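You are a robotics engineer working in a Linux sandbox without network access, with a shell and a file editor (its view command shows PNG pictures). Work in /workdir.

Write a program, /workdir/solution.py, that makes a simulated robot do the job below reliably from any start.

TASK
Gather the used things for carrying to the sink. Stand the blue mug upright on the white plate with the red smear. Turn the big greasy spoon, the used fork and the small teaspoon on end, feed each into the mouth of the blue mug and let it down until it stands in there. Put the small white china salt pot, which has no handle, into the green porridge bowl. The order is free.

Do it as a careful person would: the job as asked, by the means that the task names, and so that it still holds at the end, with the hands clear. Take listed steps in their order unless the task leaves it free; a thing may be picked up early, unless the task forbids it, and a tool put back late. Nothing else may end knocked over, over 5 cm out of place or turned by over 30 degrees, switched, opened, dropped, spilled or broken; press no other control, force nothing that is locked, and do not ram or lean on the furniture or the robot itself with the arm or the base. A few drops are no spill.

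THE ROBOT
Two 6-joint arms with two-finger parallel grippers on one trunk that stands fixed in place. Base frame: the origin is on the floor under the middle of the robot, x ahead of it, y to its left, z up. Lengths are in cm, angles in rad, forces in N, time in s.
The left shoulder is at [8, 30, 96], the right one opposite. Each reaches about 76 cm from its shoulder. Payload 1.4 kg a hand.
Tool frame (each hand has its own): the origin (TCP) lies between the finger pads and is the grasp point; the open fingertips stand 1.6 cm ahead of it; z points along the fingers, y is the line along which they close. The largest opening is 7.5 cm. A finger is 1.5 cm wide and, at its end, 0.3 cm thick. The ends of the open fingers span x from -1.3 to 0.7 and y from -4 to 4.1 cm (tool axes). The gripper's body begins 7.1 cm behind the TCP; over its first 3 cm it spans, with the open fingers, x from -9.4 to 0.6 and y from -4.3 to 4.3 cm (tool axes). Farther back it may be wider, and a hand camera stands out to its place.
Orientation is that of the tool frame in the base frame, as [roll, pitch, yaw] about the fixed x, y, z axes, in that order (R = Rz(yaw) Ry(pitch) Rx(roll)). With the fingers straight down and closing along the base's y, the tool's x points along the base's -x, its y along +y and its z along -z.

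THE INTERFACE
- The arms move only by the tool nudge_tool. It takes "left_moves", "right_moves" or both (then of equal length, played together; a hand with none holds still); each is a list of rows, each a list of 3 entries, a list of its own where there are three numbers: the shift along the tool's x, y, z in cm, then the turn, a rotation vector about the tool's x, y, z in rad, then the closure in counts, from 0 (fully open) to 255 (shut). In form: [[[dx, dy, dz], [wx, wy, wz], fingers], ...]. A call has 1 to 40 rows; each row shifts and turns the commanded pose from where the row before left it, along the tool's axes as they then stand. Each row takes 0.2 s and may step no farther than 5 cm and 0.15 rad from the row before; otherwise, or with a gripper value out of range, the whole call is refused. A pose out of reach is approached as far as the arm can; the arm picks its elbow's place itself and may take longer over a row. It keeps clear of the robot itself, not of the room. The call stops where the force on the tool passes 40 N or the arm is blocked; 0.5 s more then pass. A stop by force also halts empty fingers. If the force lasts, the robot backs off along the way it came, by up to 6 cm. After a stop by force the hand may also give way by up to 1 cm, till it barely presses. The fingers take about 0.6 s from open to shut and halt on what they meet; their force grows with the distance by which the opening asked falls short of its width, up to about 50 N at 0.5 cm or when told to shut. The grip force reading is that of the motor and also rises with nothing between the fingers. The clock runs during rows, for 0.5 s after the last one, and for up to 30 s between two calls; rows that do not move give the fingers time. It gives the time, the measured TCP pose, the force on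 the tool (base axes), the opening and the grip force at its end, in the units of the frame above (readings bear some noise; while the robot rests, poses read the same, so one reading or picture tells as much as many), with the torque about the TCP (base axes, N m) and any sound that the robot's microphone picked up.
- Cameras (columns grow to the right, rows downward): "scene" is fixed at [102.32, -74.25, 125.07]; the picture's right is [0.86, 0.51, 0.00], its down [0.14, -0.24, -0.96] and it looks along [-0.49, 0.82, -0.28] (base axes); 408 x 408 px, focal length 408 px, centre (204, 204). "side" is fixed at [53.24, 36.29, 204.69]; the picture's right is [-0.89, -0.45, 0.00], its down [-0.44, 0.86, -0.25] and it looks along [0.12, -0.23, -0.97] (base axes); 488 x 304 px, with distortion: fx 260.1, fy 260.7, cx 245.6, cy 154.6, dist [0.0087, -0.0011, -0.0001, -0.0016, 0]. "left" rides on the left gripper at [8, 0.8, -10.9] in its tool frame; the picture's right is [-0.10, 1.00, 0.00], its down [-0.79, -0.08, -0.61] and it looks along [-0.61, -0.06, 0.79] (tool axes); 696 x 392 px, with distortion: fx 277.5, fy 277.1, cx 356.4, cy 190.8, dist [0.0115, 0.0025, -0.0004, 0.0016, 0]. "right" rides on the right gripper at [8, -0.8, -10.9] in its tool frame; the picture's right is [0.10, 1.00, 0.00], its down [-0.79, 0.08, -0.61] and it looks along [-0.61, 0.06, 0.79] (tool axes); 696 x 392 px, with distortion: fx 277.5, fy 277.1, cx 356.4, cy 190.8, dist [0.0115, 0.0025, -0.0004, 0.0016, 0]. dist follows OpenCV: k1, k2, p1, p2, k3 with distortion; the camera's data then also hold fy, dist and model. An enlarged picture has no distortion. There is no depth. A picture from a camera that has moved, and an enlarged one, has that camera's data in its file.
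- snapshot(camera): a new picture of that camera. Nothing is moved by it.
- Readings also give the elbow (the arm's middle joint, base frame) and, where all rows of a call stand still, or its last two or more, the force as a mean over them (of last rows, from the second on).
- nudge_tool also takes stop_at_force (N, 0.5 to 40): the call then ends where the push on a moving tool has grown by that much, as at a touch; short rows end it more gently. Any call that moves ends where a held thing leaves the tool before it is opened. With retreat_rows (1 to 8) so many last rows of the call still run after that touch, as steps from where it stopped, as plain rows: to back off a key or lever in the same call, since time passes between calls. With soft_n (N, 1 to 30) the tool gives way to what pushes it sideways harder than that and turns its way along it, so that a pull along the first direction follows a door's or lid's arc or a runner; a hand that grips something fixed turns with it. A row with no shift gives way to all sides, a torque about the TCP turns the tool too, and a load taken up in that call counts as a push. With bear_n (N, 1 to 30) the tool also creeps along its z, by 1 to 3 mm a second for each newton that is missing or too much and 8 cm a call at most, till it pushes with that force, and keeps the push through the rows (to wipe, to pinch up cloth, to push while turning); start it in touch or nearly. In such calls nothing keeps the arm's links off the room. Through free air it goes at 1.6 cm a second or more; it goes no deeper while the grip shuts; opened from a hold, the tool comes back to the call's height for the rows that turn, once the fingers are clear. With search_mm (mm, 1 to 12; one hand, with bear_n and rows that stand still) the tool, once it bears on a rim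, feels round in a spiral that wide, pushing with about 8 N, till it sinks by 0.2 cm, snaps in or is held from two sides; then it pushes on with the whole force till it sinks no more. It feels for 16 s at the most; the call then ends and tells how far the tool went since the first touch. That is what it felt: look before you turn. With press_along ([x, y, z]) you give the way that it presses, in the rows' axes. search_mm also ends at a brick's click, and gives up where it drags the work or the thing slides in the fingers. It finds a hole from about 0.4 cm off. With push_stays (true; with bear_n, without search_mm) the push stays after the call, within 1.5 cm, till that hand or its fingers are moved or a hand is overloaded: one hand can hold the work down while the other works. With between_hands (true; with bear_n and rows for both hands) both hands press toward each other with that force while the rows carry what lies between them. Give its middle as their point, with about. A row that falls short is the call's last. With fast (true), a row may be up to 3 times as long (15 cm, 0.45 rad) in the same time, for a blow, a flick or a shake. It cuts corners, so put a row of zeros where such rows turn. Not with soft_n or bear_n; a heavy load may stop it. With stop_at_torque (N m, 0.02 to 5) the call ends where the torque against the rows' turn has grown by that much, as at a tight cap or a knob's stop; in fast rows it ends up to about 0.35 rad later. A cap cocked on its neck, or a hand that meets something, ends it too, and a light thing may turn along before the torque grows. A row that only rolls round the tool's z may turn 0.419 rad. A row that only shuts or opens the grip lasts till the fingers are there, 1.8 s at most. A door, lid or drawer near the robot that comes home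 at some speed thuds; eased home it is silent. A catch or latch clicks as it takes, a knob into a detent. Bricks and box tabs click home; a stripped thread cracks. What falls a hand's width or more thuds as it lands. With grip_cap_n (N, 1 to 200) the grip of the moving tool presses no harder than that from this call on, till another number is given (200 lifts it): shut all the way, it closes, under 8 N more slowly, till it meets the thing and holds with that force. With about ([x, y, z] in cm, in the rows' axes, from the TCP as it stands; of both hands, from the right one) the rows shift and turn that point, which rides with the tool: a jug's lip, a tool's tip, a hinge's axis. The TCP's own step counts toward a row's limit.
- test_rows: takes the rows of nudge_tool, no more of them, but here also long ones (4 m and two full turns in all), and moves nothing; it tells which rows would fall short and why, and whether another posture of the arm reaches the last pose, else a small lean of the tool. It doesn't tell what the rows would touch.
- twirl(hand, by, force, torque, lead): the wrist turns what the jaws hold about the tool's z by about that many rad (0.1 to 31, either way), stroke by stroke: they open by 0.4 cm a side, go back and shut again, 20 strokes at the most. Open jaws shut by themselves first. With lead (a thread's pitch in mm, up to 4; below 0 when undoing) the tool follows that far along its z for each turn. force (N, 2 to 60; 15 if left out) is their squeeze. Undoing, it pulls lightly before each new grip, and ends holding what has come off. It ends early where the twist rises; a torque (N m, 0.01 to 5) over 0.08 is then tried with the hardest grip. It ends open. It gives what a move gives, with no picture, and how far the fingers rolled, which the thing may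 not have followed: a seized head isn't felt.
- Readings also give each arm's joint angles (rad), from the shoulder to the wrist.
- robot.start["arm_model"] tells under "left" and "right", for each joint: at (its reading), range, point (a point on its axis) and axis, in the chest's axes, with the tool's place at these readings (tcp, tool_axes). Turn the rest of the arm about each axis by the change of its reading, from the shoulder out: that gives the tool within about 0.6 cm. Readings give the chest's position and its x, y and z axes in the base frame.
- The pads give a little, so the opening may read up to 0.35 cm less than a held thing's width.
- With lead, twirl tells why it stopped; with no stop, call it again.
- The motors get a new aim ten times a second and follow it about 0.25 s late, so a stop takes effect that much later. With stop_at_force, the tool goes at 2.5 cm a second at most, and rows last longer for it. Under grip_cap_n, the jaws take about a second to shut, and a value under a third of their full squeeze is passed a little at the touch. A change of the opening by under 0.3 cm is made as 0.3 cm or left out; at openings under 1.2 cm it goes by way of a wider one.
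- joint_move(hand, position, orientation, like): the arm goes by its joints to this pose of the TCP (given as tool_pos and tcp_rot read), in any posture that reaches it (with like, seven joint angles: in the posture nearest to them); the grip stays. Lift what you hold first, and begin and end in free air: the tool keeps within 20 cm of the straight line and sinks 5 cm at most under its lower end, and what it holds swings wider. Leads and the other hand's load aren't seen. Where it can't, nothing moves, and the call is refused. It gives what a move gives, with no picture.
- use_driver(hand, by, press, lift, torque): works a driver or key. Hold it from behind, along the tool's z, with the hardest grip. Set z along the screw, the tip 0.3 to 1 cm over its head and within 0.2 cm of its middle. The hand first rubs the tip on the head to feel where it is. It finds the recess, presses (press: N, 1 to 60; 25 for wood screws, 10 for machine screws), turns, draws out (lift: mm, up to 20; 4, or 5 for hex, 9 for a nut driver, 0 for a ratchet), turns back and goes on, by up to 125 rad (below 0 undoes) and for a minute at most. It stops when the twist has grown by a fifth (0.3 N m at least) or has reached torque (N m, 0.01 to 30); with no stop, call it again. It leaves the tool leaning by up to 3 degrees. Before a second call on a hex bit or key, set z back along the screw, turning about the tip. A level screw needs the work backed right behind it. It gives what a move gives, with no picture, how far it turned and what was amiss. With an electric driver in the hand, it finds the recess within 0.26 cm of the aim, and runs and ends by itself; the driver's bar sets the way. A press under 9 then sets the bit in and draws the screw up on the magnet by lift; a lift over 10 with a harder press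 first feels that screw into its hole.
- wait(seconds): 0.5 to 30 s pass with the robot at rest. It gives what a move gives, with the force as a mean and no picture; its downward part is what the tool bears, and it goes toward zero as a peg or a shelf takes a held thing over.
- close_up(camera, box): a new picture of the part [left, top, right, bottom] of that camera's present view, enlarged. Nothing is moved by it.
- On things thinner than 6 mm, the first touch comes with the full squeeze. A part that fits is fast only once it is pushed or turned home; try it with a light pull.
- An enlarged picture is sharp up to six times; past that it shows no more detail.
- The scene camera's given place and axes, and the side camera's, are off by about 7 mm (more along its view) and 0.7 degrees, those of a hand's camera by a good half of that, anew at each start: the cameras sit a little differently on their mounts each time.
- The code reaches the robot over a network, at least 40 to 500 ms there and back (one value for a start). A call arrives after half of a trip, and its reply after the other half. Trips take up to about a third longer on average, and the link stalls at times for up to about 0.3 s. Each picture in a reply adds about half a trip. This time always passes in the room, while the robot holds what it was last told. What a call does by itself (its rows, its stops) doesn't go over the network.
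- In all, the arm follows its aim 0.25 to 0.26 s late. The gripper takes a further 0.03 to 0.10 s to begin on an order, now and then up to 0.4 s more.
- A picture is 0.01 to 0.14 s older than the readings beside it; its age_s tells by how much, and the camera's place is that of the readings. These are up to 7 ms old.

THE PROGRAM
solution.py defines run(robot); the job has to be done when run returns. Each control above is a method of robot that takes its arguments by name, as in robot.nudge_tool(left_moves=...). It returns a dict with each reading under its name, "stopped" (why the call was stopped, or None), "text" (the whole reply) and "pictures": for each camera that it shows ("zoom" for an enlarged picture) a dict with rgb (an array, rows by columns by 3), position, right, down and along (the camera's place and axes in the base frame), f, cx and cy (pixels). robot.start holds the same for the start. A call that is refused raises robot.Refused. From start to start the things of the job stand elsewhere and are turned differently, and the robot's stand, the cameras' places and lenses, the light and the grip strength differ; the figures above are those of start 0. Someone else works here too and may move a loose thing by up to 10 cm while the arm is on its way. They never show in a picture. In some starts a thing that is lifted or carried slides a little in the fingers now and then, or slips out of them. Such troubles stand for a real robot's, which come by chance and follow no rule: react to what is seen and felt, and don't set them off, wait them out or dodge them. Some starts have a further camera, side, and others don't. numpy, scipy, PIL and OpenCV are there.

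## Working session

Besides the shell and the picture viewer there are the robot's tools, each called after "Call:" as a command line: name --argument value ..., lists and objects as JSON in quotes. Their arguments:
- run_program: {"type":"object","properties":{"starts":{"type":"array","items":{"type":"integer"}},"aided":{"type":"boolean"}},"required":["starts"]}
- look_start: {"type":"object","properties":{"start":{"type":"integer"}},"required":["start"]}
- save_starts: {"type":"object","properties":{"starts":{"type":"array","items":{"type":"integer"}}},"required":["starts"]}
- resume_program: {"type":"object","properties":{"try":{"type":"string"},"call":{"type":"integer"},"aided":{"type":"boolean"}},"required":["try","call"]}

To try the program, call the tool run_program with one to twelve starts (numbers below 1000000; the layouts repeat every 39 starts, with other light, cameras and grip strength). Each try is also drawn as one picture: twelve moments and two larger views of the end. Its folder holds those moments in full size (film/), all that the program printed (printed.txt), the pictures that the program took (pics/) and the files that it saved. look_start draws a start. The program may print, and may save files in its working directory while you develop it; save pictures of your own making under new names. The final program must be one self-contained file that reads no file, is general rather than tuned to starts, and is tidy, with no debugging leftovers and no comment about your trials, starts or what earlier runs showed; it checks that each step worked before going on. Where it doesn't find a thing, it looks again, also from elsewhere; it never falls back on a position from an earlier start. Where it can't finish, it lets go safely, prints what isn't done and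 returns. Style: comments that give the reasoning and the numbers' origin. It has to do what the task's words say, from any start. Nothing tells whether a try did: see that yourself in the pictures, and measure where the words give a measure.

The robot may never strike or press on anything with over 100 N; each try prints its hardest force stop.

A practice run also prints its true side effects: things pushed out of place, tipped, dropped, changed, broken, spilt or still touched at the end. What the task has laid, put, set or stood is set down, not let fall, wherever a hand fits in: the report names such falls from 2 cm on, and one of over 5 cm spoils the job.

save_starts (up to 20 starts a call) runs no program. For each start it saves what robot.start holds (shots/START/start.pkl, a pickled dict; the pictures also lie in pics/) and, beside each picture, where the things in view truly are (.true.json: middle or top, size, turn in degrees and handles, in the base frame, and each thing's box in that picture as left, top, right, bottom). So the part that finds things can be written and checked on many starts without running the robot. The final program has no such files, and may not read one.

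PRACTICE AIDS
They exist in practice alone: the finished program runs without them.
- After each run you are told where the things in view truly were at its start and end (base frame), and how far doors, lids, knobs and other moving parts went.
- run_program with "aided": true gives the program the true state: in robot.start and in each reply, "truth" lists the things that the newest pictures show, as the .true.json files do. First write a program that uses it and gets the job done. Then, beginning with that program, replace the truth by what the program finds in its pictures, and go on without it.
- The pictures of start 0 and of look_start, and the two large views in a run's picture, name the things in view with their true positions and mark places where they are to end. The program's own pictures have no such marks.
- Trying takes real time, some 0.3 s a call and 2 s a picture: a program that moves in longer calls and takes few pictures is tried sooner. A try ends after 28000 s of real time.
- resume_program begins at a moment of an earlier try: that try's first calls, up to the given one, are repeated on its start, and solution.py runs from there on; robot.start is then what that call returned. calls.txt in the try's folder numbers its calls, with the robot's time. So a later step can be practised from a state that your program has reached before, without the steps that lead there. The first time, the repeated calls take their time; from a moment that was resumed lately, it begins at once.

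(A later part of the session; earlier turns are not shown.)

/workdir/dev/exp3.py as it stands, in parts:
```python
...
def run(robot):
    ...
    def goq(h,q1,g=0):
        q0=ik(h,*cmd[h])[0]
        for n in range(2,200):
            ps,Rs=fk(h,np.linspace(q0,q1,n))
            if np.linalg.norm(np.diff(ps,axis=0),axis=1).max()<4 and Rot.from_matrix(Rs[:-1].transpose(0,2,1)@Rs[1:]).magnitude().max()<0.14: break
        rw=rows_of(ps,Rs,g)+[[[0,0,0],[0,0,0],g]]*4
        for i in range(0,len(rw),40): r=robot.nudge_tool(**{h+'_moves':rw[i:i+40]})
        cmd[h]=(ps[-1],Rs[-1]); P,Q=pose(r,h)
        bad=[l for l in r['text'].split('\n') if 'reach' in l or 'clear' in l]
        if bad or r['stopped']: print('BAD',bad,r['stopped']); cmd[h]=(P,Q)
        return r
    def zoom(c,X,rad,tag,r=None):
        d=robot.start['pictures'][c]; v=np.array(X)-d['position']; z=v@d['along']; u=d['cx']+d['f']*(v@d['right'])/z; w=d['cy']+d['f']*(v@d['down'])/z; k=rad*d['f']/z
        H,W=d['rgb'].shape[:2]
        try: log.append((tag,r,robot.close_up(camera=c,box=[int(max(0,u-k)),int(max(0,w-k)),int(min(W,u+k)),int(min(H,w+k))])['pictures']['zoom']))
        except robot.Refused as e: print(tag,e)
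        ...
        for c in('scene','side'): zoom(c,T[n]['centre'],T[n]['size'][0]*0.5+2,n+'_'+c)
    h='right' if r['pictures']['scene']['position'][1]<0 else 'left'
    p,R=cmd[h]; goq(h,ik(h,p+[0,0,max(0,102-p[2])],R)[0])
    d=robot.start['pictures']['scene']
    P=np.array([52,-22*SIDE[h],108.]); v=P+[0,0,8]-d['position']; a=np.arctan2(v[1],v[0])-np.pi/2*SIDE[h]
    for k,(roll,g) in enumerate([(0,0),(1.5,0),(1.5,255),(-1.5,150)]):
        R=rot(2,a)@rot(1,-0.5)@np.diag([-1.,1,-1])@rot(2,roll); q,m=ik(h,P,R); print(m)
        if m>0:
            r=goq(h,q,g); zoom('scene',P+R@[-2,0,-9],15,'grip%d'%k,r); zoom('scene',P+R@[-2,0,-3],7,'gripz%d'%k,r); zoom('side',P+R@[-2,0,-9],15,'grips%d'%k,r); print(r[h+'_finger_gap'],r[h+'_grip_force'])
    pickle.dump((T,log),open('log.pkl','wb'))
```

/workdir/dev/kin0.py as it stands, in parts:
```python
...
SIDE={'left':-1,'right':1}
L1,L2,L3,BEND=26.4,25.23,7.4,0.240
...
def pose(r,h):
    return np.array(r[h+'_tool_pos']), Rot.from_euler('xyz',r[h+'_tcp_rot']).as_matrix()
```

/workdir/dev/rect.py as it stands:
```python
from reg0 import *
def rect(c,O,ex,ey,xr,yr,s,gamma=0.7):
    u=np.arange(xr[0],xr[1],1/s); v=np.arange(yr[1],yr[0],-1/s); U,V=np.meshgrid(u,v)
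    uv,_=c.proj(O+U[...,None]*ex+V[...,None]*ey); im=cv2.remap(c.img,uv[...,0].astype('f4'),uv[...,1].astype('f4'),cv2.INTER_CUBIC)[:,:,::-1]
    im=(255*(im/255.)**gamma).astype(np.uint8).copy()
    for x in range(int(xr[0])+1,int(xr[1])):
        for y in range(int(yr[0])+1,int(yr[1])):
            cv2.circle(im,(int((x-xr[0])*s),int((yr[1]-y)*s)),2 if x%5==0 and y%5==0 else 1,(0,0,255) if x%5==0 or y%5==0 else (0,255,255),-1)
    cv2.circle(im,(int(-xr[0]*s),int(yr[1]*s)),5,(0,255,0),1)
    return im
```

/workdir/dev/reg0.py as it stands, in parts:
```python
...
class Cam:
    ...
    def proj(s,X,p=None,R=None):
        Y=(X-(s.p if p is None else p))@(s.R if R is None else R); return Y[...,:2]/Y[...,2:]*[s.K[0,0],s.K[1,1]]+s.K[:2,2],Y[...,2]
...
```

View /workdir/dev/m1.png

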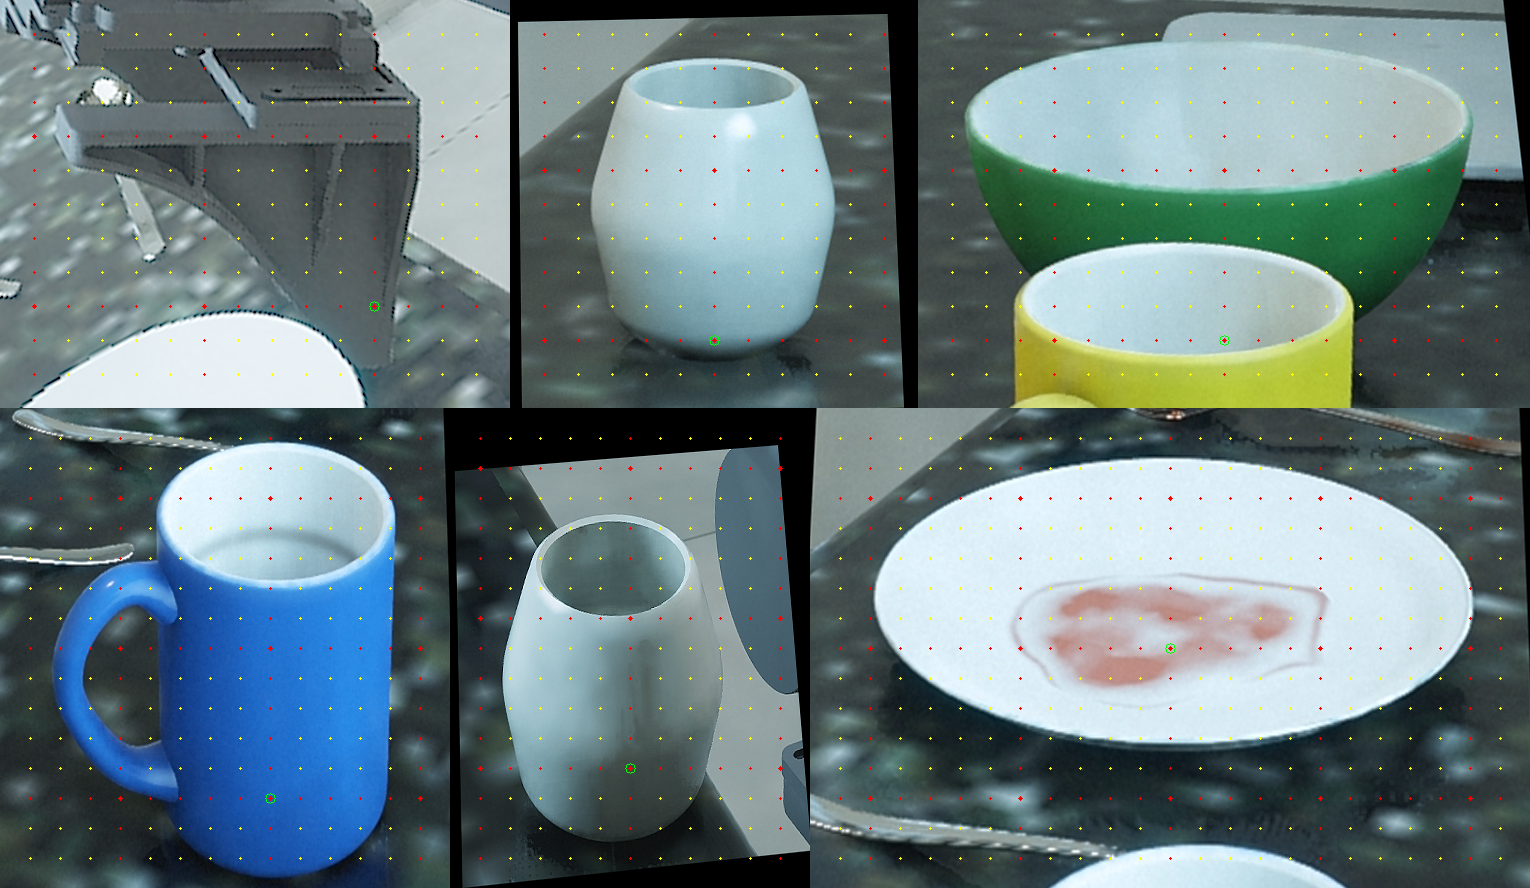

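```bash
cd /workdir/dev; python3 -c "
from rect import *
T,log=pickle.load(open('../runs/005_start24/log.pkl','rb')); L={t:(r,Cam(d)) for t,r,d in log}
T1,log=pickle.load(open('../runs/005_start1/log.pkl','rb')); L1={t:(r,Cam(d)) for t,r,d in log}
rows=[]
for n in ['greasy spoon','used fork','teaspoon']:
    O=np.array(T1[n]['centre']); a=np.radians(T1[n]['yaw']); ex=np.array([np.cos(a),np.sin(a),0]); ey=np.cross([0,0,1],ex)
    c=L1[n+'_side'][1]; c2=L1[n+'_scene'][1]; O0=O*[1,1,0]+[0,0,90]; v=c2.p-O; print(n,(c.p-O)@ex,(c.p-O)@ey,(c.p-O)[2],v@ex,v@ey,v[2])
    rows.append(np.hstack([rect(c,O,ex,ey,(-11,11),(-3.5,3.5),36,0.7),rect(c2,O0,ex,np.array([0,0,1.]),(-11,11),(-2.5,4.5),36,0.7)]))
cv2.imwrite('m1.png',np.vstack(rows))
"
```

```text
greasy spoon 17.82836783226868 27.310170274777256 107.94999999999999 36.232438845368236 -60.26936597739063 40.56
used fork -23.574533717383073 10.381977653991012 107.75 -23.367622159357513 99.87411243469204 40.360000000000014
teaspoon -40.930973325767965 -15.409786585325287 108.14999999999999 -0.11803478578789314 64.23435348619417 40.760000000000005
```

View /workdir/dev/m1.png

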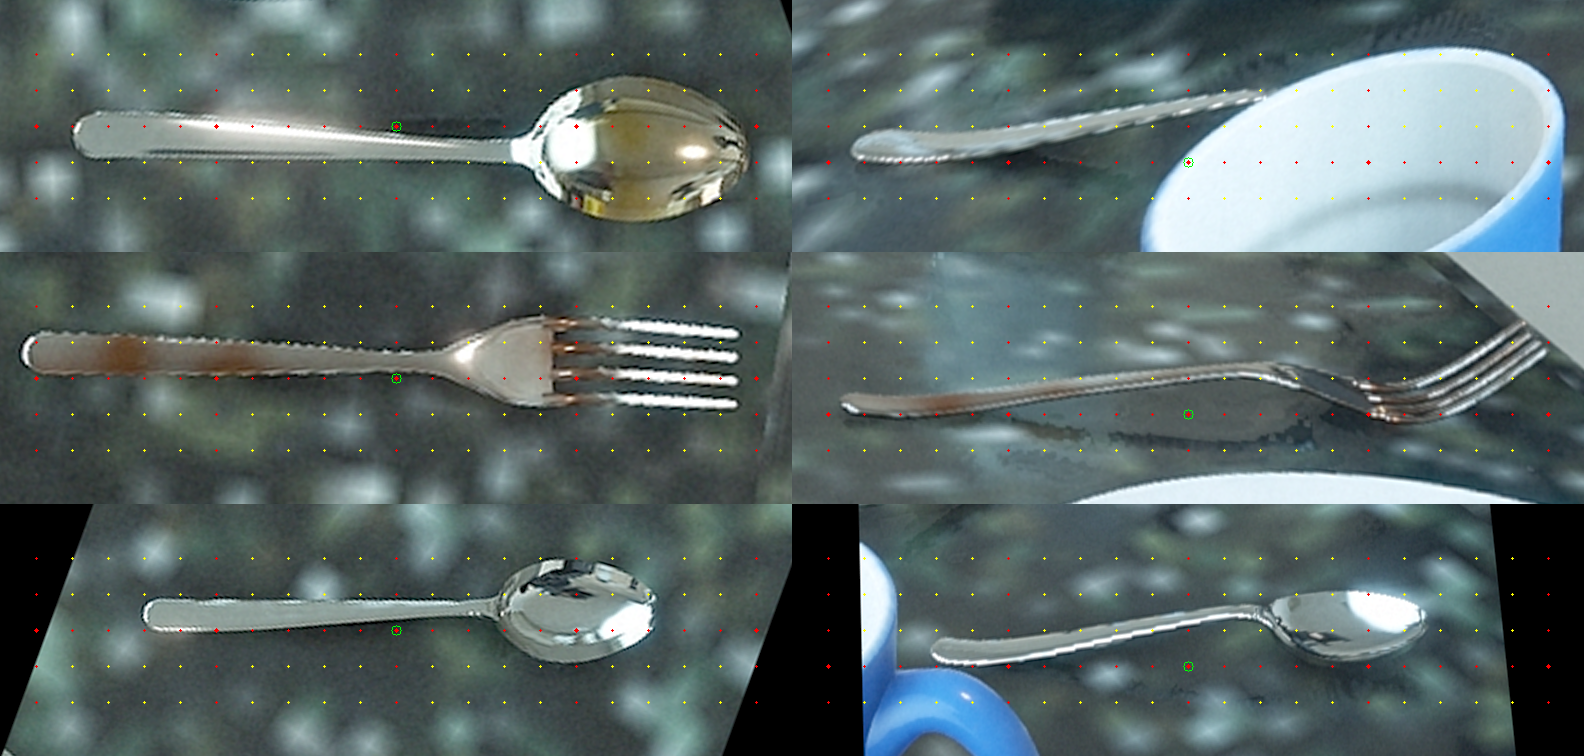

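```bash
cd /workdir/dev; python3 -c "
from reg0 import *
rows=[]
for run in ['004_start1','004_start13']:
    log=pickle.load(open(f'../runs/{run}/log.pkl','rb')); ims=[]
    for h in SIDE:
        cs=[(r,Cam(d)) for c,r,d in log if c==h]
        m=np.mean([np.sqrt(c.img/255.) for r,c in cs],0); im=np.clip((m-0.3)*2.4*255,0,255).astype(np.uint8)[:,:,::-1]
        im=cv2.resize(im[110:392,100:620],None,fx=1.6,fy=1.6,interpolation=cv2.INTER_CUBIC)
        r,c=cs[0]; P,Q=pose(r,h); print(h,np.round(Q.T@(c.p-P),2))
        for y in(-1,1):
            for X in [[0.45,3.75,1.6],[-1.05,3.75,1.6],[0.7,3.75,0],[1.0,3.75,-3],[1.2,3.75,-4.5],[1.2,6.2,-5.5],[-2.2,3.75,0],[-3.5,3.75,-1.7]]:
                uv,_=c.proj(P+Q@(np.array(X)*[1,y,1])); cv2.circle(im,(int((uv[0]-100+.5)*1.6),int((uv[1]-110+.5)*1.6)),2,(0,0,255),-1)
        ims.append(im)
    rows.append(np.hstack(ims))
cv2.imwrite('m1.png',np.vstack(rows))
"
```

```text
left [  8.03   0.8  -10.97]
right [  7.98  -0.82 -10.96]
left [  7.99   0.7  -10.97]
right [  8.08  -0.78 -10.95]
```

View /workdir/dev/m1.png

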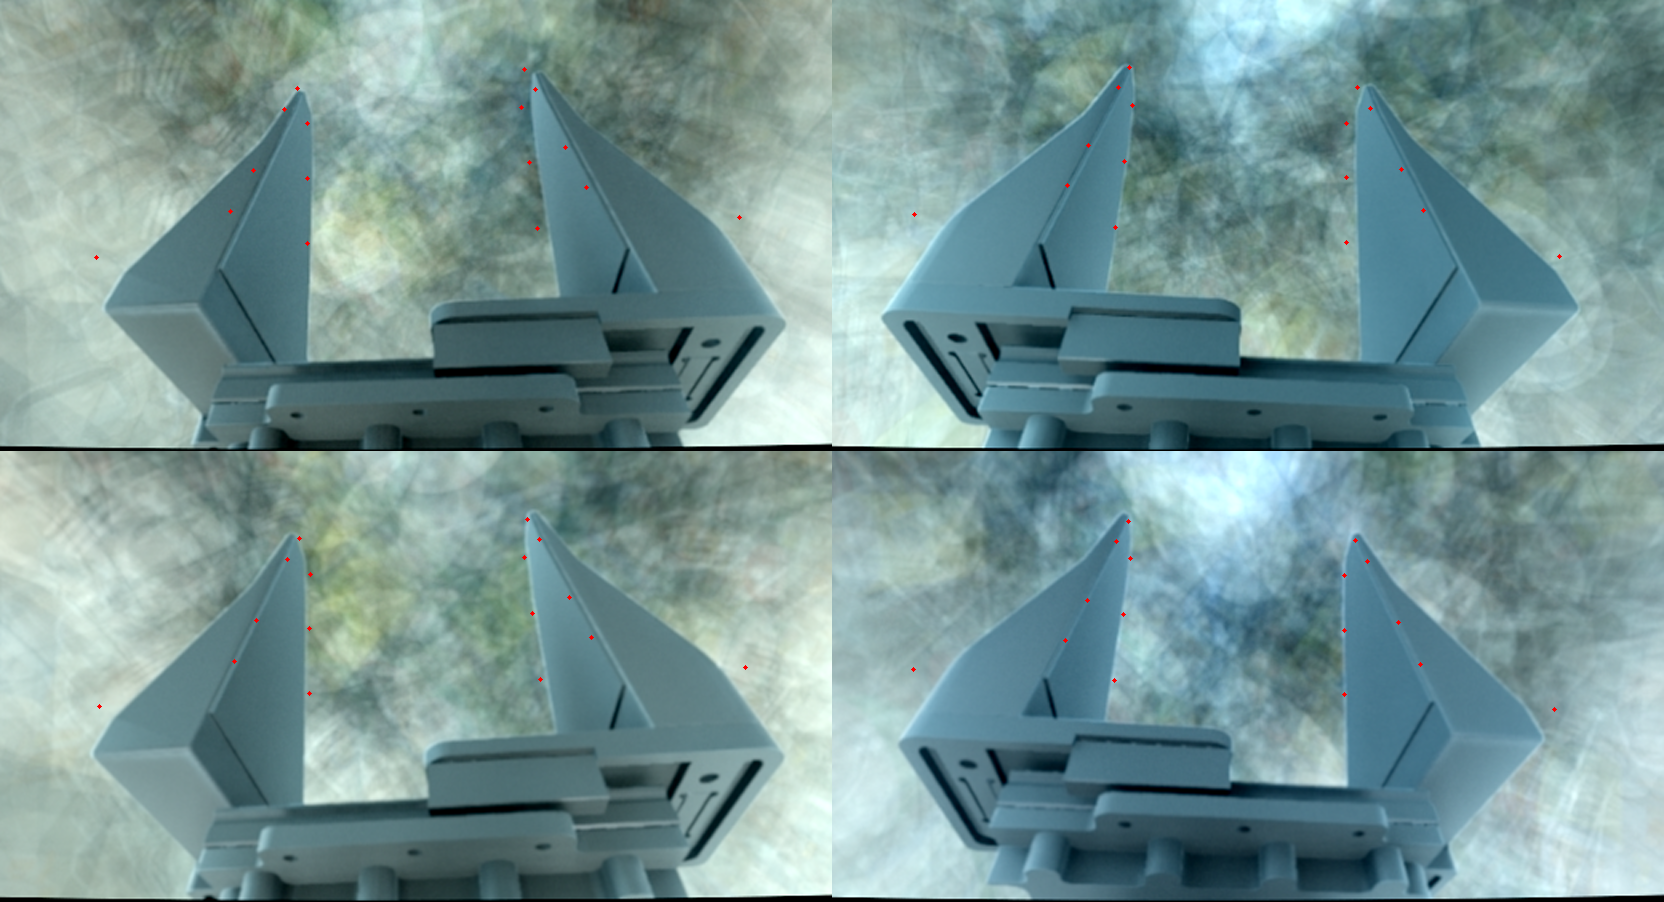

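```bash
mkdir -p /workdir/parts; cd /workdir/parts; cat > 10_geometry.py <<'E'
"""Gathers the used things: mug onto the plate, cutlery into the mug, salt pot into the bowl.

Lengths are in cm, angles in rad, forces in N. The sizes of the hand and of the things were
measured in enlarged pictures.
"""
import cv2
import numpy as np
from scipy import fft, ndimage
from scipy.optimize import least_squares
from scipy.sparse.csgraph import dijkstra
from scipy.spatial import ConvexHull
from scipy.spatial.transform import Rotation

COUNTER = 90.0  # Height of the worktop. Touch, not this figure, ends each way down.
UP = np.array([0.0, 0.0, 1.0])
RANDOM = np.random.default_rng(1)


class Setback(Exception):
    """A step did not work out; looking again and trying anew may cure it."""


# --------------------------------------------------------------------------------------------
# Geometry. Poses and points may carry leading axes, so that many are handled at once.
# --------------------------------------------------------------------------------------------

def rot(axis, angle):
    """Rotation matrices about the x (0), y (1) or z (2) axis."""
    angle = np.asarray(angle, float)
    j, k = (axis + 1) % 3, (axis + 2) % 3
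    R = np.zeros(angle.shape + (3, 3))
    R[..., axis, axis] = 1
    R[..., j, j] = R[..., k, k] = np.cos(angle)
    R[..., k, j], R[..., j, k] = np.sin(angle), -np.sin(angle)
    return R


def vec(*parts):
    return np.stack(np.broadcast_arrays(*parts), -1).astype(float)


def norm(v):
    return np.sqrt((v * v).sum(-1))


def bearing(v):
    return np.arctan2(v[..., 1], v[..., 0])


def wrap(angle):
    return (angle + np.pi) % (2 * np.pi) - np.pi


def circle(radius, z=0.0, count=36):
    angle = np.linspace(0, 2 * np.pi, count + 1)
    return vec(radius * np.cos(angle), radius * np.sin(angle), z)


def grid(*axes):
    """All combinations of the given values, one array for each axis."""
    return [a.ravel() for a in np.meshgrid(*axes, indexing="ij")]


def subdivide(line, step):
    """Evenly spaced points along a polyline."""
    line = np.asarray(line, float)
    run = np.r_[0, np.cumsum(norm(np.diff(line, axis=0)))]
    at = np.linspace(0, run[-1], int(run[-1] / step) + 2)
    return vec(*[np.interp(at, run, column) for column in line.T])


def segments(*lines):
    """The pieces of some polylines, as pairs of points."""
    return np.concatenate([np.stack([line[:-1], line[1:]], 1) for line in lines])


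class Pose:
    def __init__(self, p=(0, 0, 0), R=np.eye(3)):
        p, R = np.asarray(p, float), np.asarray(R, float)
        shape = np.broadcast_shapes(p.shape[:-1], R.shape[:-2])
        self.p, self.R = np.broadcast_to(p, shape + (3,)), np.broadcast_to(R, shape + (3, 3))

    @staticmethod
    def of(v):
        """From a shift and a rotation vector."""
        return Pose(v[..., :3], Rotation.from_rotvec(v[..., 3:]).as_matrix())

    def __mul__(self, other):
        return Pose(self.p + (self.R @ other.p[..., None])[..., 0], self.R @ other.R)

    def __call__(self, points):
        return points @ np.swapaxes(self.R, -1, -2) + self.p[..., None, :]

    def __getitem__(self, index):
        return Pose(self.p[index], self.R[index])

    def inv(self):
        back = np.swapaxes(self.R, -1, -2)
        return Pose(-(back @ self.p[..., None])[..., 0], back)

    def shifted(self, by):
        return Pose(self.p + by, self.R)

    def turn(self):
        return Rotation.from_matrix(np.array(self.R)).as_rotvec()

    def towards(self, goal, share):
        """Poses on the straight way to another one."""
        share = np.asarray(share)[..., None]
        turn = Rotation.from_rotvec(share * (self.inv() * goal).turn()).as_matrix()
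        return Pose(self.p + share * (goal.p - self.p), self.R @ turn)

    @property
    def yaw(self):
        return bearing(self.R[..., 0])

    @property
    def tilt(self):
        return np.arccos(np.clip(self.R[..., 2, 2], -1, 1))


def standing(xy, z=COUNTER, yaw=0.0):
    xy = np.asarray(xy)
    return Pose(vec(xy[..., 0], xy[..., 1], z), rot(2, yaw))


def pointing(yaw, tilt):
    """Tool axes with level jaws, the fingers raised from straight down toward a bearing."""
    return rot(2, yaw) @ rot(1, np.pi - np.asarray(tilt))


def carry_balls(pose, balls):
    """Balls are rows of x, y, z, radius. They stand in for bodies in tests of clearance."""
    centres = pose(balls[:, :3])
    radii = np.broadcast_to(balls[:, 3:], centres.shape[:-1] + (1,))
    return np.concatenate([centres, radii], -1)


def ball_distance(points, balls):
    squares = ((points ** 2).sum(-1)[..., None] - 2 * points @ balls[:, :3].T
               + (balls[:, :3] ** 2).sum(-1))
    return (np.sqrt(np.maximum(squares, 0)) - balls[:, 3]).min(-1)
E
cat > 20_arm.py <<'E'


# --------------------------------------------------------------------------------------------
# The arms
# --------------------------------------------------------------------------------------------

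# Link sizes and joint ranges are those of robot.start["arm_model"], without its idle joint.
SHOULDER_OUT, UPPER_ARM, FOREARM, WRIST, FOREARM_BEND = 2.0, 26.4, 25.23, 7.4, 0.24
WRIST_TO_TCP = np.array([4.4, 0.0, 16.63])
JOINT_LOW = np.array([-2.58, -1.535, 0.035, -1.535, 0.035, -2.059])
JOINT_HIGH = np.array([3.01, 2.059, 3.054, 1.535, 3.106, 2.059])
# Friction leaves each joint about half a degree behind its command. A little less than that
# is added in the direction of travel, so that a small correction does not overshoot.
FRICTION_LAG = np.radians([0.2, 0.45, 0.45, 0.4, 0.35, 0.28])
FULL_GAP = 7.5

# One finger (y counts from its pad) and the rest of the hand, as balls in the tool frame.
FINGER_TIP = np.array([[0.2, 0.15, 1.35, 0.3], [-0.8, 0.15, 1.35, 0.3], [0.2, 0.4, -0.3, 0.5],
                       [-1.9, 0.4, -0.3, 0.5], [0.2, 0.8, -2.2, 0.8], [-3.0, 0.7, -2.2, 0.8]])
FINGER_ROOT = np.array([[-0.1, 1.2, -4.8, 1.3], [-3.0, 1.2, -4.8, 1.3], [-6.0, 1.0, -4.8, 1.2],
                        [-8.5, 0.8, -5.0, 1.0]])
HAND_BODY = np.array([[x, y, -7.9, 1.7] for x in (-0.9, -4.4, -8.2) for y in (-3.0, 0.0, 3.0)]
                     + [[-4.4, 0, z, 3.3] for z in (-11, -15, -19)]
                     + [[x, 0, -12.0, 0.9] for x in (1.5, 4.0, 6.0)]
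                     + [[8.9, y, -11.8, 1.6] for y in (-1.0, 1.0)])
TIP_COUNT = 2 * len(FINGER_TIP)


def hand_balls(gap):
    """The hand at an opening; the first TIP_COUNT balls are the ends of the fingers."""
    return np.vstack([(part + [0, gap / 2, 0, 0]) * [1, side, 1, 1]
                      for part in (FINGER_TIP, FINGER_ROOT) for side in (1, -1)] + [HAND_BODY])


def picture_pose(picture):
    axes = np.stack([picture["right"], picture["down"], picture["along"]], 1)
    return Pose(picture["position"], Rotation.from_matrix(axes).as_matrix())


class Link:
    """The robot's controls, and its latest readings."""

    def __init__(self, robot):
        self.robot, self.readings = robot, robot.start

    def call(self, control, **arguments):
        try:
            reply = getattr(self.robot, control)(**arguments)
        except self.robot.Refused as refusal:
            raise Setback(f"{control} was refused: {refusal}")
        if "t" in reply:
            self.readings = reply
        return reply


class Arm:
    """Kinematics and motion of one arm.

    "Read" poses are those that the motors report. The hand is truly up to several degrees off
    them, mostly by constant amounts; fk and ik allow for that once `error` has been fitted.
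    """

    # Expected size of the errors: joint zeros, then shift and turn of the hand on the wrist.
    ERROR_SIZE = np.r_[np.radians([0.7, 1, 1, 3, 3, 3]), [0.3] * 3, np.radians([1.5, 1.5, 3])]

    def __init__(self, link, name):
        self.link, self.name = link, name
        start = link.readings
        model = start["arm_model"][name]
        self.sign = np.sign(model["axis"][0][2])  # The two arms mirror each other.
        self.base = np.add(start["chest position"], model["point"][0][:2] + model["point"][1][2:])
        self.given_mount = self.read_pose.inv() * picture_pose(start["pictures"][name])
        self.mount = self.given_mount
        self.error = np.zeros(12)
        self.heading = np.zeros(6)  # The way each joint last moved.
        self.closure = 0
        self.load = None  # The thing in the jaws, and its pose in the tool frame.
        self.grasp = None

    def reading(self, what):
        return self.link.readings[f"{self.name}_{what}"]

    @property
    def read_pose(self):
        turn = Rotation.from_euler("xyz", self.reading("tcp_rot"))
        return Pose(self.reading("tool_pos"), turn.as_matrix())

    @property
    def joints(self):
        return self.read_ik(self.read_pose)[0]

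    @property
    def pose(self):
        return self.fk(self.joints)

    @property
    def gap(self):
        return self.reading("finger_gap")

    def chain(self, q):
        """Shoulder, elbow, the wrist's pitch joint and its centre, and the axes before the roll."""
        yaw = self.sign * q[..., 0]
        out = vec(np.cos(yaw), np.sin(yaw), 0)
        pitch = q[..., 1:4].sum(-1)
        points = [self.base + SHOULDER_OUT * out]
        for length, angle in ((UPPER_ARM, q[..., 1]),
                              (FOREARM, q[..., 1] + q[..., 2] - FOREARM_BEND), (WRIST, pitch)):
            angle = np.asarray(angle)[..., None]
            points.append(points[-1] + length * (np.sin(angle) * out + np.cos(angle) * UP))
        return points, rot(2, yaw) @ rot(1, pitch) @ rot(0, self.sign * (q[..., 4] - np.pi / 2))

    def read_fk(self, q):
        points, R = self.chain(q)
        R = R @ rot(2, self.sign * q[..., 5])
        return Pose(points[-1] + R @ WRIST_TO_TCP, R)

    def read_ik(self, pose, offset=0.0):
        """Joint angles, and their least distance from a limit (below 0: out of reach)."""
        wrist = pose.p - pose.R @ WRIST_TO_TCP - self.base
        yaw = bearing(wrist)
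        R = rot(2, -yaw) @ pose.R
        pitch = wrap(np.arctan2(R[..., 0, 2], R[..., 2, 2]) - 2) + 2
        out = norm(wrist[..., :2]) - SHOULDER_OUT - WRIST * np.sin(pitch)
        up = wrist[..., 2] - WRIST * np.cos(pitch)
        cosine = (out ** 2 + up ** 2 - UPPER_ARM ** 2 - FOREARM ** 2) / (2 * UPPER_ARM * FOREARM)
        bend = np.arccos(np.clip(cosine, -1, 1))
        shoulder = np.arctan2(out, up) - np.arctan2(FOREARM * np.sin(bend),
                                                    UPPER_ARM + FOREARM * np.cos(bend))
        elbow = bend + FOREARM_BEND
        q = vec(self.sign * yaw, shoulder, elbow, pitch - shoulder - elbow,
                np.pi / 2 - self.sign * np.arcsin(np.clip(R[..., 1, 2], -1, 1)),
                self.sign * np.arctan2(R[..., 1, 0], R[..., 1, 1])) - offset
        # Near full stretch the reach that is left counts, 1 cm of it about like 0.08 rad.
        return q, np.minimum(np.minimum(q - JOINT_LOW, JOINT_HIGH - q).min(-1), 1 - cosine)

    def fk(self, q):
        return self.read_fk(q + self.error[:6]) * Pose.of(self.error[6:])

    def ik(self, pose):
        return self.read_ik(pose * Pose.of(self.error[6:]).inv(), self.error[:6])

    def camera_pose(self, given):
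        return self.fk(self.read_ik(given * self.given_mount.inv())[0]) * self.mount

    def balls(self, q, gap):
        """Hand, wrist motor, forearm and upper arm in the base frame."""
        (shoulder, elbow, pitch, centre), R = self.chain(q + self.error[:6])
        links = [centre - 6 * R[..., 0], pitch]
        links += [elbow + share * (pitch - elbow) for share in (0, 0.25, 0.5, 0.75)]
        links += [shoulder + share * (elbow - shoulder) for share in (0.25, 0.5, 0.75)]
        links = np.stack(links, -2)
        links = np.concatenate([links, np.full(links.shape[:-1] + (1,), 4.3)], -1)
        return np.concatenate([carry_balls(self.fk(q), hand_balls(gap)), links], -2)

    def send(self, rows, **options):
        reply = self.link.call("nudge_tool", **{f"{self.name}_moves": rows}, **options)
        if reply["stopped"]:
            self.heading = np.zeros(6)
            raise Setback(f"the {self.name} arm was stopped: {reply['stopped']}")

    def follow(self, path, speed=3.5, **options):
        """Goes along a path of joint angles, at `speed` cm a row, easing in and out."""
        path = subdivide(np.vstack([self.joints, path]), 0.01)
        poses = self.read_fk(path)
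        steps = poses[:-1].inv() * poses[1:]
        # A turn counts by a lever of 26 cm: 3.5 cm a row then keep it under the 0.15 rad allowed.
        effort = np.r_[0, np.cumsum(np.maximum(norm(steps.p), 26 * norm(steps.turn())))] / speed
        calls = int(effort[-1] / 35) + 1
        for call in range(calls):
            count = int(np.ceil(effort[-1] / calls))
            count += 2 if count > 2 else 0
            pace = np.minimum(np.minimum(np.arange(count), np.arange(count)[::-1]) + 1, 3)
            at = effort[-1] * (call + np.cumsum(pace) / max(pace.sum(), 1)) / calls
            last = self.joints
            commands = [last + FRICTION_LAG * self.heading]
            for q in vec(*[np.interp(at, effort, column) for column in path.T]):
                self.heading = np.clip(self.heading + (q - last) / 0.0015, -1, 1)
                commands.append(q + FRICTION_LAG * self.heading)
                last = q
            poses = self.read_fk(np.array(commands + commands[-1:]))
            steps = poses[:-1].inv() * poses[1:]
            turns = steps.turn()
            turns *= np.minimum(1, 0.149 / np.maximum(norm(turns), 1e-9))[:, None]
            self.send([[p.tolist(), w.tolist(), self.closure] for p, w in zip(steps.p, turns)],
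                      **options)

    def glide(self, goal, speed=1.5, **options):
        """Moves the tool along a straight line."""
        q, margin = self.ik(self.pose.towards(goal, np.linspace(0.05, 1, 20)))
        if margin.min() < -0.04:
            raise Setback(f"the {self.name} arm cannot reach along its way")
        self.follow(q, speed, **options)

    def settle(self, goal, tolerance=0.15, lever=10.0):
        """Corrects what friction and sag leave, till the readings show the hand at its goal."""
        for _ in range(4):
            off = self.pose.inv() * goal
            if norm(off.p) < tolerance and lever * norm(off.turn()) < tolerance:
                break
            self.glide(goal)

    def open_to(self, gap, **options):
        self.closure = int(np.clip(round(255 * (1 - gap / FULL_GAP)), 0, 255))
        self.send([[[0, 0, 0], [0, 0, 0], self.closure]] * 2, **options)


class FixedCamera:
    ERROR_SIZE = np.r_[0.5, 0.5, 0.9, np.radians([0.5] * 3)]  # As given for their mounts.

    def __init__(self, name, picture):
        self.name, self.error = name, np.zeros(6)
        self.overview = View(self, picture)

    def camera_pose(self, given):
        return given * Pose.of(self.error)
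E
cat > 30_view.py <<'E'


# --------------------------------------------------------------------------------------------
# Pictures, and fitting outlines to them
# --------------------------------------------------------------------------------------------

def blur(image, sigma):
    return cv2.GaussianBlur(image, (0, 0), sigma)


def sample(image, uv):
    """Image values at any points; zero outside."""
    flat = np.asarray(uv, np.float32).reshape(-1, 2)
    table = np.pad(flat, ((0, -len(flat) % 256), (0, 0))).reshape(-1, 256, 2)
    values = cv2.remap(image, table, None, cv2.INTER_LINEAR).reshape((-1,) + image.shape[2:])
    return values[:len(flat)].reshape(uv.shape[:-1] + image.shape[2:])


def slopes(image):
    return cv2.Sobel(image, -1, 1, 0, scale=0.125), cv2.Sobel(image, -1, 0, 1, scale=0.125)


def edge_field(image):
    """Sharp edges as strength (0 to 1) times cos and sin of twice their direction.

    Steel mirrors whatever is around it, so only its outline is dependable. The stone's
    speckles and its glare are soft: their slope survives a blur, and is taken off. What is
    left of them points every way and so averages to nothing along an outline.
    """
    image = 16 * np.sqrt(image.astype(np.float32))  # Evens out contrast in light and shade.
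    gx, gy = slopes(blur(image, 0.6))
    field = np.dstack([(gy * gy - gx * gx).mean(2), -2 * (gx * gy).mean(2)])
    fine = np.sqrt(norm(field)) + 1e-3
    gx, gy = slopes(blur(image, 2.0))
    sharp = np.maximum(fine - 1.2 * np.sqrt((gx * gx + gy * gy).mean(2)), 0)
    grain = 1.5 + 2 * np.percentile(sharp[::3, ::3], 70)
    return field * (sharp ** 2 / (sharp ** 2 + grain ** 2) / fine ** 2)[..., None]


def tint(rgb, name):
    """Whether colours are of a kind. The limits are wide, as each camera has its own cast."""
    r, g, b = np.moveaxis(rgb.astype(np.float32), -1, 0)
    top, low = np.maximum(np.maximum(r, g), b), np.minimum(np.minimum(r, g), b)
    if name == "blue":
        return (b > 1.8 * r + 10) & (b > 1.25 * g)
    if name == "green":
        return (g > 1.45 * r + 6) & (g > 1.08 * b)
    if name == "yellow":
        return (np.minimum(r, g) > 1.5 * b + 15) & (g > 0.75 * r)
    if name == "red":
        return (r > 1.08 * g) & (r > 1.05 * b) & (g > 50)
    if name == "vivid":
        return (top > 80) & (top > 1.6 * low)
    return (top > 85) & (top < 1.55 * low)  # White china, in light or shade.


class View:
    """A picture, undistorted, with the part of it that the robot does not hide."""

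    def __init__(self, source, picture):
        self.source, self.given, self.rgb = source, picture_pose(picture), picture["rgb"]
        self.focal = np.array([picture["f"], picture.get("fy", picture["f"])])
        self.centre = np.array([picture["cx"], picture["cy"]]) - 0.5
        self.free = np.ones(self.rgb.shape[:2], np.uint8)
        if "dist" in picture:
            lens = np.r_[np.c_[np.diag(self.focal), self.centre], [[0, 0, 1]]]
            self.rgb, self.free = (cv2.undistort(image, lens, np.array(picture["dist"], float))
                                   for image in (self.rgb, self.free))
        self.free = cv2.erode(self.free, np.ones((7, 7)), borderValue=0)
        self.fields = {}
        self.locate()

    def locate(self):
        self.pose = self.source.camera_pose(self.given)

    def project(self, points):
        local = (points - self.pose.p) @ self.pose.R
        uv = local[..., :2] / np.maximum(local[..., 2:], 0.5) * self.focal + self.centre
        return np.where(local[..., 2:] > 0.5, uv, -1e4)

    def rays(self, uv):
        flat = (uv - self.centre) / self.focal
        return vec(flat[..., 0], flat[..., 1], 1)

    def on_level(self, uv, z):
        rays = self.rays(uv) @ self.pose.R.T
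        return self.pose.p + rays * (z - self.pose.p[2]) / np.minimum(rays[..., 2:], -1e-3)

    def scale(self, point):
        """Pixels to the centimetre at a point."""
        return self.focal[0] / np.maximum((point - self.pose.p) @ self.pose.R[:, 2], 0.5)

    def sees(self, points):
        return sample(self.free, self.project(points)) > 0

    def hide_hull(self, points, pad=4):
        uv = np.clip(self.project(points), -1e4, 1e4)
        if uv.min() > -1e4:
            hull = cv2.convexHull(uv.round().astype(np.int32))
            cv2.fillConvexPoly(self.free, hull, 0)
            cv2.polylines(self.free, [hull], True, 0, 2 * pad)
        self.fields = {}

    def hide_balls(self, balls):
        for uv, size in zip(self.project(balls[:, :3]), self.scale(balls[:, :3]) * balls[:, 3]):
            if np.abs(uv).max() < 3000 and size < 400:
                cv2.circle(self.free, uv.round().astype(int).tolist(), int(1.15 * size), 0, -1)
        self.fields = {}

    def field(self, level):
        """The edge field, widened about twofold at each level for a wider capture."""
        if level not in self.fields:
            if level == 0:
                self.fields[0] = edge_field(self.rgb) * self.free[..., None]
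            else:
                self.fields[level] = blur(self.field(0), 0.7 * 2 ** level) * 1.7 ** level
        return self.fields[level]

    def support(self, outline, poses, reach=0.0):
        """How well each piece of an outline lies on an edge, for each of the poses."""
        ends = self.project(poses(outline.reshape(-1, 3))).astype(np.float32)
        first, second = ends[..., 0::2, :], ends[..., 1::2, :]
        dx, dy = np.moveaxis(second - first, -1, 0)
        pixels = reach * self.scale(poses.p.reshape(-1, 3)[0])
        field = sample(self.field(int(np.clip(np.log2(pixels + 1e-3), 0, 4))), (first + second) / 2)
        return (field[..., 0] * (dx * dx - dy * dy) + field[..., 1] * 2 * dx * dy) / (
            dx * dx + dy * dy + 1e-6)


def fit_outline(shape, pose, views, spread, axes=np.eye(3), finest=0.05):
    """Moves a shape till its outline lies on the views' edges. Gives the pose and its score.

    `spread` says how far to search: three shifts along and three turns about `axes`. Each
    round tries a cloud of poses on edges that are widened to match, then halves the cloud.
    """
    spread = np.asarray(spread, float)
    lever = np.r_[1, 1, 1, [shape.size] * 3]
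    count = min(60 * 2 ** np.count_nonzero(spread), 900)
    reach = (spread * lever).max()
    while True:
        moves = RANDOM.uniform(-1, 1, (count, 6)) * np.minimum(spread, reach / lever)
        moves[0] = 0
        poses = Pose(pose.p + moves[:, :3] @ axes.T,
                     Rotation.from_rotvec(moves[:, 3:] @ axes.T).as_matrix() @ pose.R)
        scores = score_outline(shape, poses, views, reach / 4)
        pose = poses[scores.argmax()]
        reach *= 0.55
        if reach < finest:
            return pose, scores.max()


def score_outline(shape, poses, views, reach=0.0):
    """Mean support over all that the views show of a shape near the first of the poses.

    Views with more detail count for more, and too little in sight counts against it.
    """
    total, weight = np.zeros(len(poses.p)), 0.0
    for view in views:
        outline = shape.outline(poses[0].inv()(view.pose.p[None])[0])
        seen = view.sees(poses[0](outline.mean(1)))
        if seen.mean() > 0.2:
            trust = min(view.scale(poses.p[0]) / 10, 1.5) ** 2 / len(seen)
            total += trust * view.support(outline[seen], poses, reach).sum(-1)
            weight += trust * seen.sum()
    return total / max(weight, 0.4)


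# --------------------------------------------------------------------------------------------
# Calibration on the stone's speckles
# --------------------------------------------------------------------------------------------

MAP_SCALE = 4  # Cells to the centimetre; a speckle is about 1 cm wide.
MAP_CORNER = np.array([-5.0, -110.0])  # The map holds all that the arms can reach.
MAP = np.dstack([np.mgrid[0:100 * MAP_SCALE, 0:220 * MAP_SCALE].transpose(1, 2, 0) / MAP_SCALE
                 + MAP_CORNER, np.full((100 * MAP_SCALE, 220 * MAP_SCALE), COUNTER)])


def map_cell(points):
    """Column and row in the map."""
    return (points[..., 1::-1] - MAP_CORNER[::-1]) * MAP_SCALE


class Sheet:
    """Views from one place, laid flat on the worktop's plane and reduced to speckle contrast."""

    def __init__(self, views):
        self.view, self.pose = views[0], views[0].pose
        grey, self.valid = np.zeros(MAP.shape[:2], np.float32), np.zeros(MAP.shape[:2], bool)
        away = norm(MAP - self.pose.p)
        for view in views:
            uv = view.project(MAP)
            # Speckles need about 2.5 px/cm along the direction in which they are foreshortened.
            good = (sample(view.free, uv) > 0) & (
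                view.scale(MAP) * (self.pose.p[2] - COUNTER) > 2.5 * away)
            flat = sample(blur(np.sqrt(view.rgb.mean(2, dtype=np.float32)), 1.0), uv)
            grey[good], self.valid = flat[good], self.valid | good
        inside = self.valid.astype(np.float32)
        band = blur(grey, 0.8) / (blur(inside, 0.8) + 1e-3) - blur(grey, 4) / (blur(inside, 4) + 1e-3)
        band *= inside
        self.contrast = band / np.sqrt(blur(band * band, 6) + 0.02)


def match_sheets(a, b, reach):
    """Spots of the stone that both sheets show, as rays of their cameras; None if too few."""
    half, reach = 9, int(reach * MAP_SCALE)  # Patches of 4.5 cm hold a dozen speckles.
    both = cv2.erode((a.valid & b.valid).astype(np.uint8), np.ones((2 * half + 1,) * 2))
    edge = half + reach
    cells = np.argwhere(both[edge:-edge:7, edge:-edge:7]) * 7 + edge
    found = []
    for i, j in cells[RANDOM.permutation(len(cells))[:350]]:
        fit = cv2.matchTemplate(b.contrast[i - edge:i + edge + 1, j - edge:j + edge + 1],
                                a.contrast[i - half:i + half + 1, j - half:j + half + 1],
                                cv2.TM_CCOEFF_NORMED)
        k, m = np.unravel_index(fit.argmax(), fit.shape)
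        if fit[k, m] > 0.6 and 0 < min(k, m) and max(k, m) < 2 * reach:
            around = np.array([fit[k - 1:k + 2, m], fit[k, m - 1:m + 2]])
            curve = around @ [-1, 2, -1]
            if curve.min() > 0.03:  # A straight edge fits anywhere along itself.
                peak = [k - reach, m - reach] + (around[:, 2] - around[:, 0]) / (2 * curve)
                found.append([MAP[i, j, :2], MAP[i, j, :2] + peak / MAP_SCALE])
    if len(found) < 20:
        return None
    found = np.array(found)
    agree = cv2.findHomography(found[:, 0], found[:, 1], cv2.RANSAC, 0.25)[1]
    if agree is None or agree.sum() < max(20, 0.25 * len(found)):
        return None
    found = standing(found[agree[:, 0] > 0][:40]).p
    return [(sheet.view, sheet.pose.inv()(found[:, side])) for side, sheet in enumerate((a, b))]


def calibrate(groups):
    """Fits the errors of arms and cameras so that all views agree about the stone.

    Each group holds the views from one place. The first round has to catch errors of several
    degrees; the later ones match more exactly, on sheets that are by then nearly aligned.
    Gives the matched spots, which are sure to be bare worktop.
    """
    sources = list({group[0].source.name: group[0].source for group in groups}.values())
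    sizes = np.concatenate([source.ERROR_SIZE for source in sources])
    cuts = np.cumsum([len(source.ERROR_SIZE) for source in sources])[:-1]

    def spots(errors):
        for source, error in zip(sources, np.split(errors * sizes, cuts)):
            source.error = error
        for group in groups:
            group[0].locate()
        sides = []
        for side in zip(*matches):
            eyes = np.concatenate([np.broadcast_to(v.pose.p, rays.shape) for v, rays in side])
            ways = np.concatenate([rays @ v.pose.R.T for v, rays in side])
            sides.append(eyes + ways * (COUNTER - eyes[:, 2:]) / ways[:, 2:])
        return sides

    def misfit(errors):
        # The model is good to some 0.15 cm, and spots of one pair of views err together,
        # hence the larger unit. The root softens wrong matches.
        first, second = spots(errors)
        off = (first - second)[:, :2] / 0.5
        return np.r_[(off / (1 + norm(off)[:, None] ** 2) ** 0.25).ravel(), errors]

    errors = np.concatenate([source.error for source in sources]) / sizes
    for reach in (6.0, 3.0, 1.0):
        sheets = [Sheet(group) for group in groups]
        coarse = np.array([sheet.valid[::8, ::8].ravel() for sheet in sheets], np.float32)
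        overlap = coarse @ coarse.T - np.diag(coarse.sum(1))
        pairs = {(max(i, j), min(i, j)) for i, row in enumerate(overlap)
                 for j in np.argsort(-row)[:5] if row[j] > 40}
        matches = [match_sheets(sheets[i], sheets[j], reach) for i, j in sorted(pairs)]
        matches = [match for match in matches if match]
        if len(matches) < 3:
            raise Setback("the cameras cannot be matched on the worktop")
        errors = least_squares(misfit, errors, max_nfev=12).x
        stone = spots(errors)
        for group in groups:
            for view in group:
                view.locate()
    return stone[0][norm(stone[0] - stone[1]) < 0.3]
E
```

```text
(no output)
```

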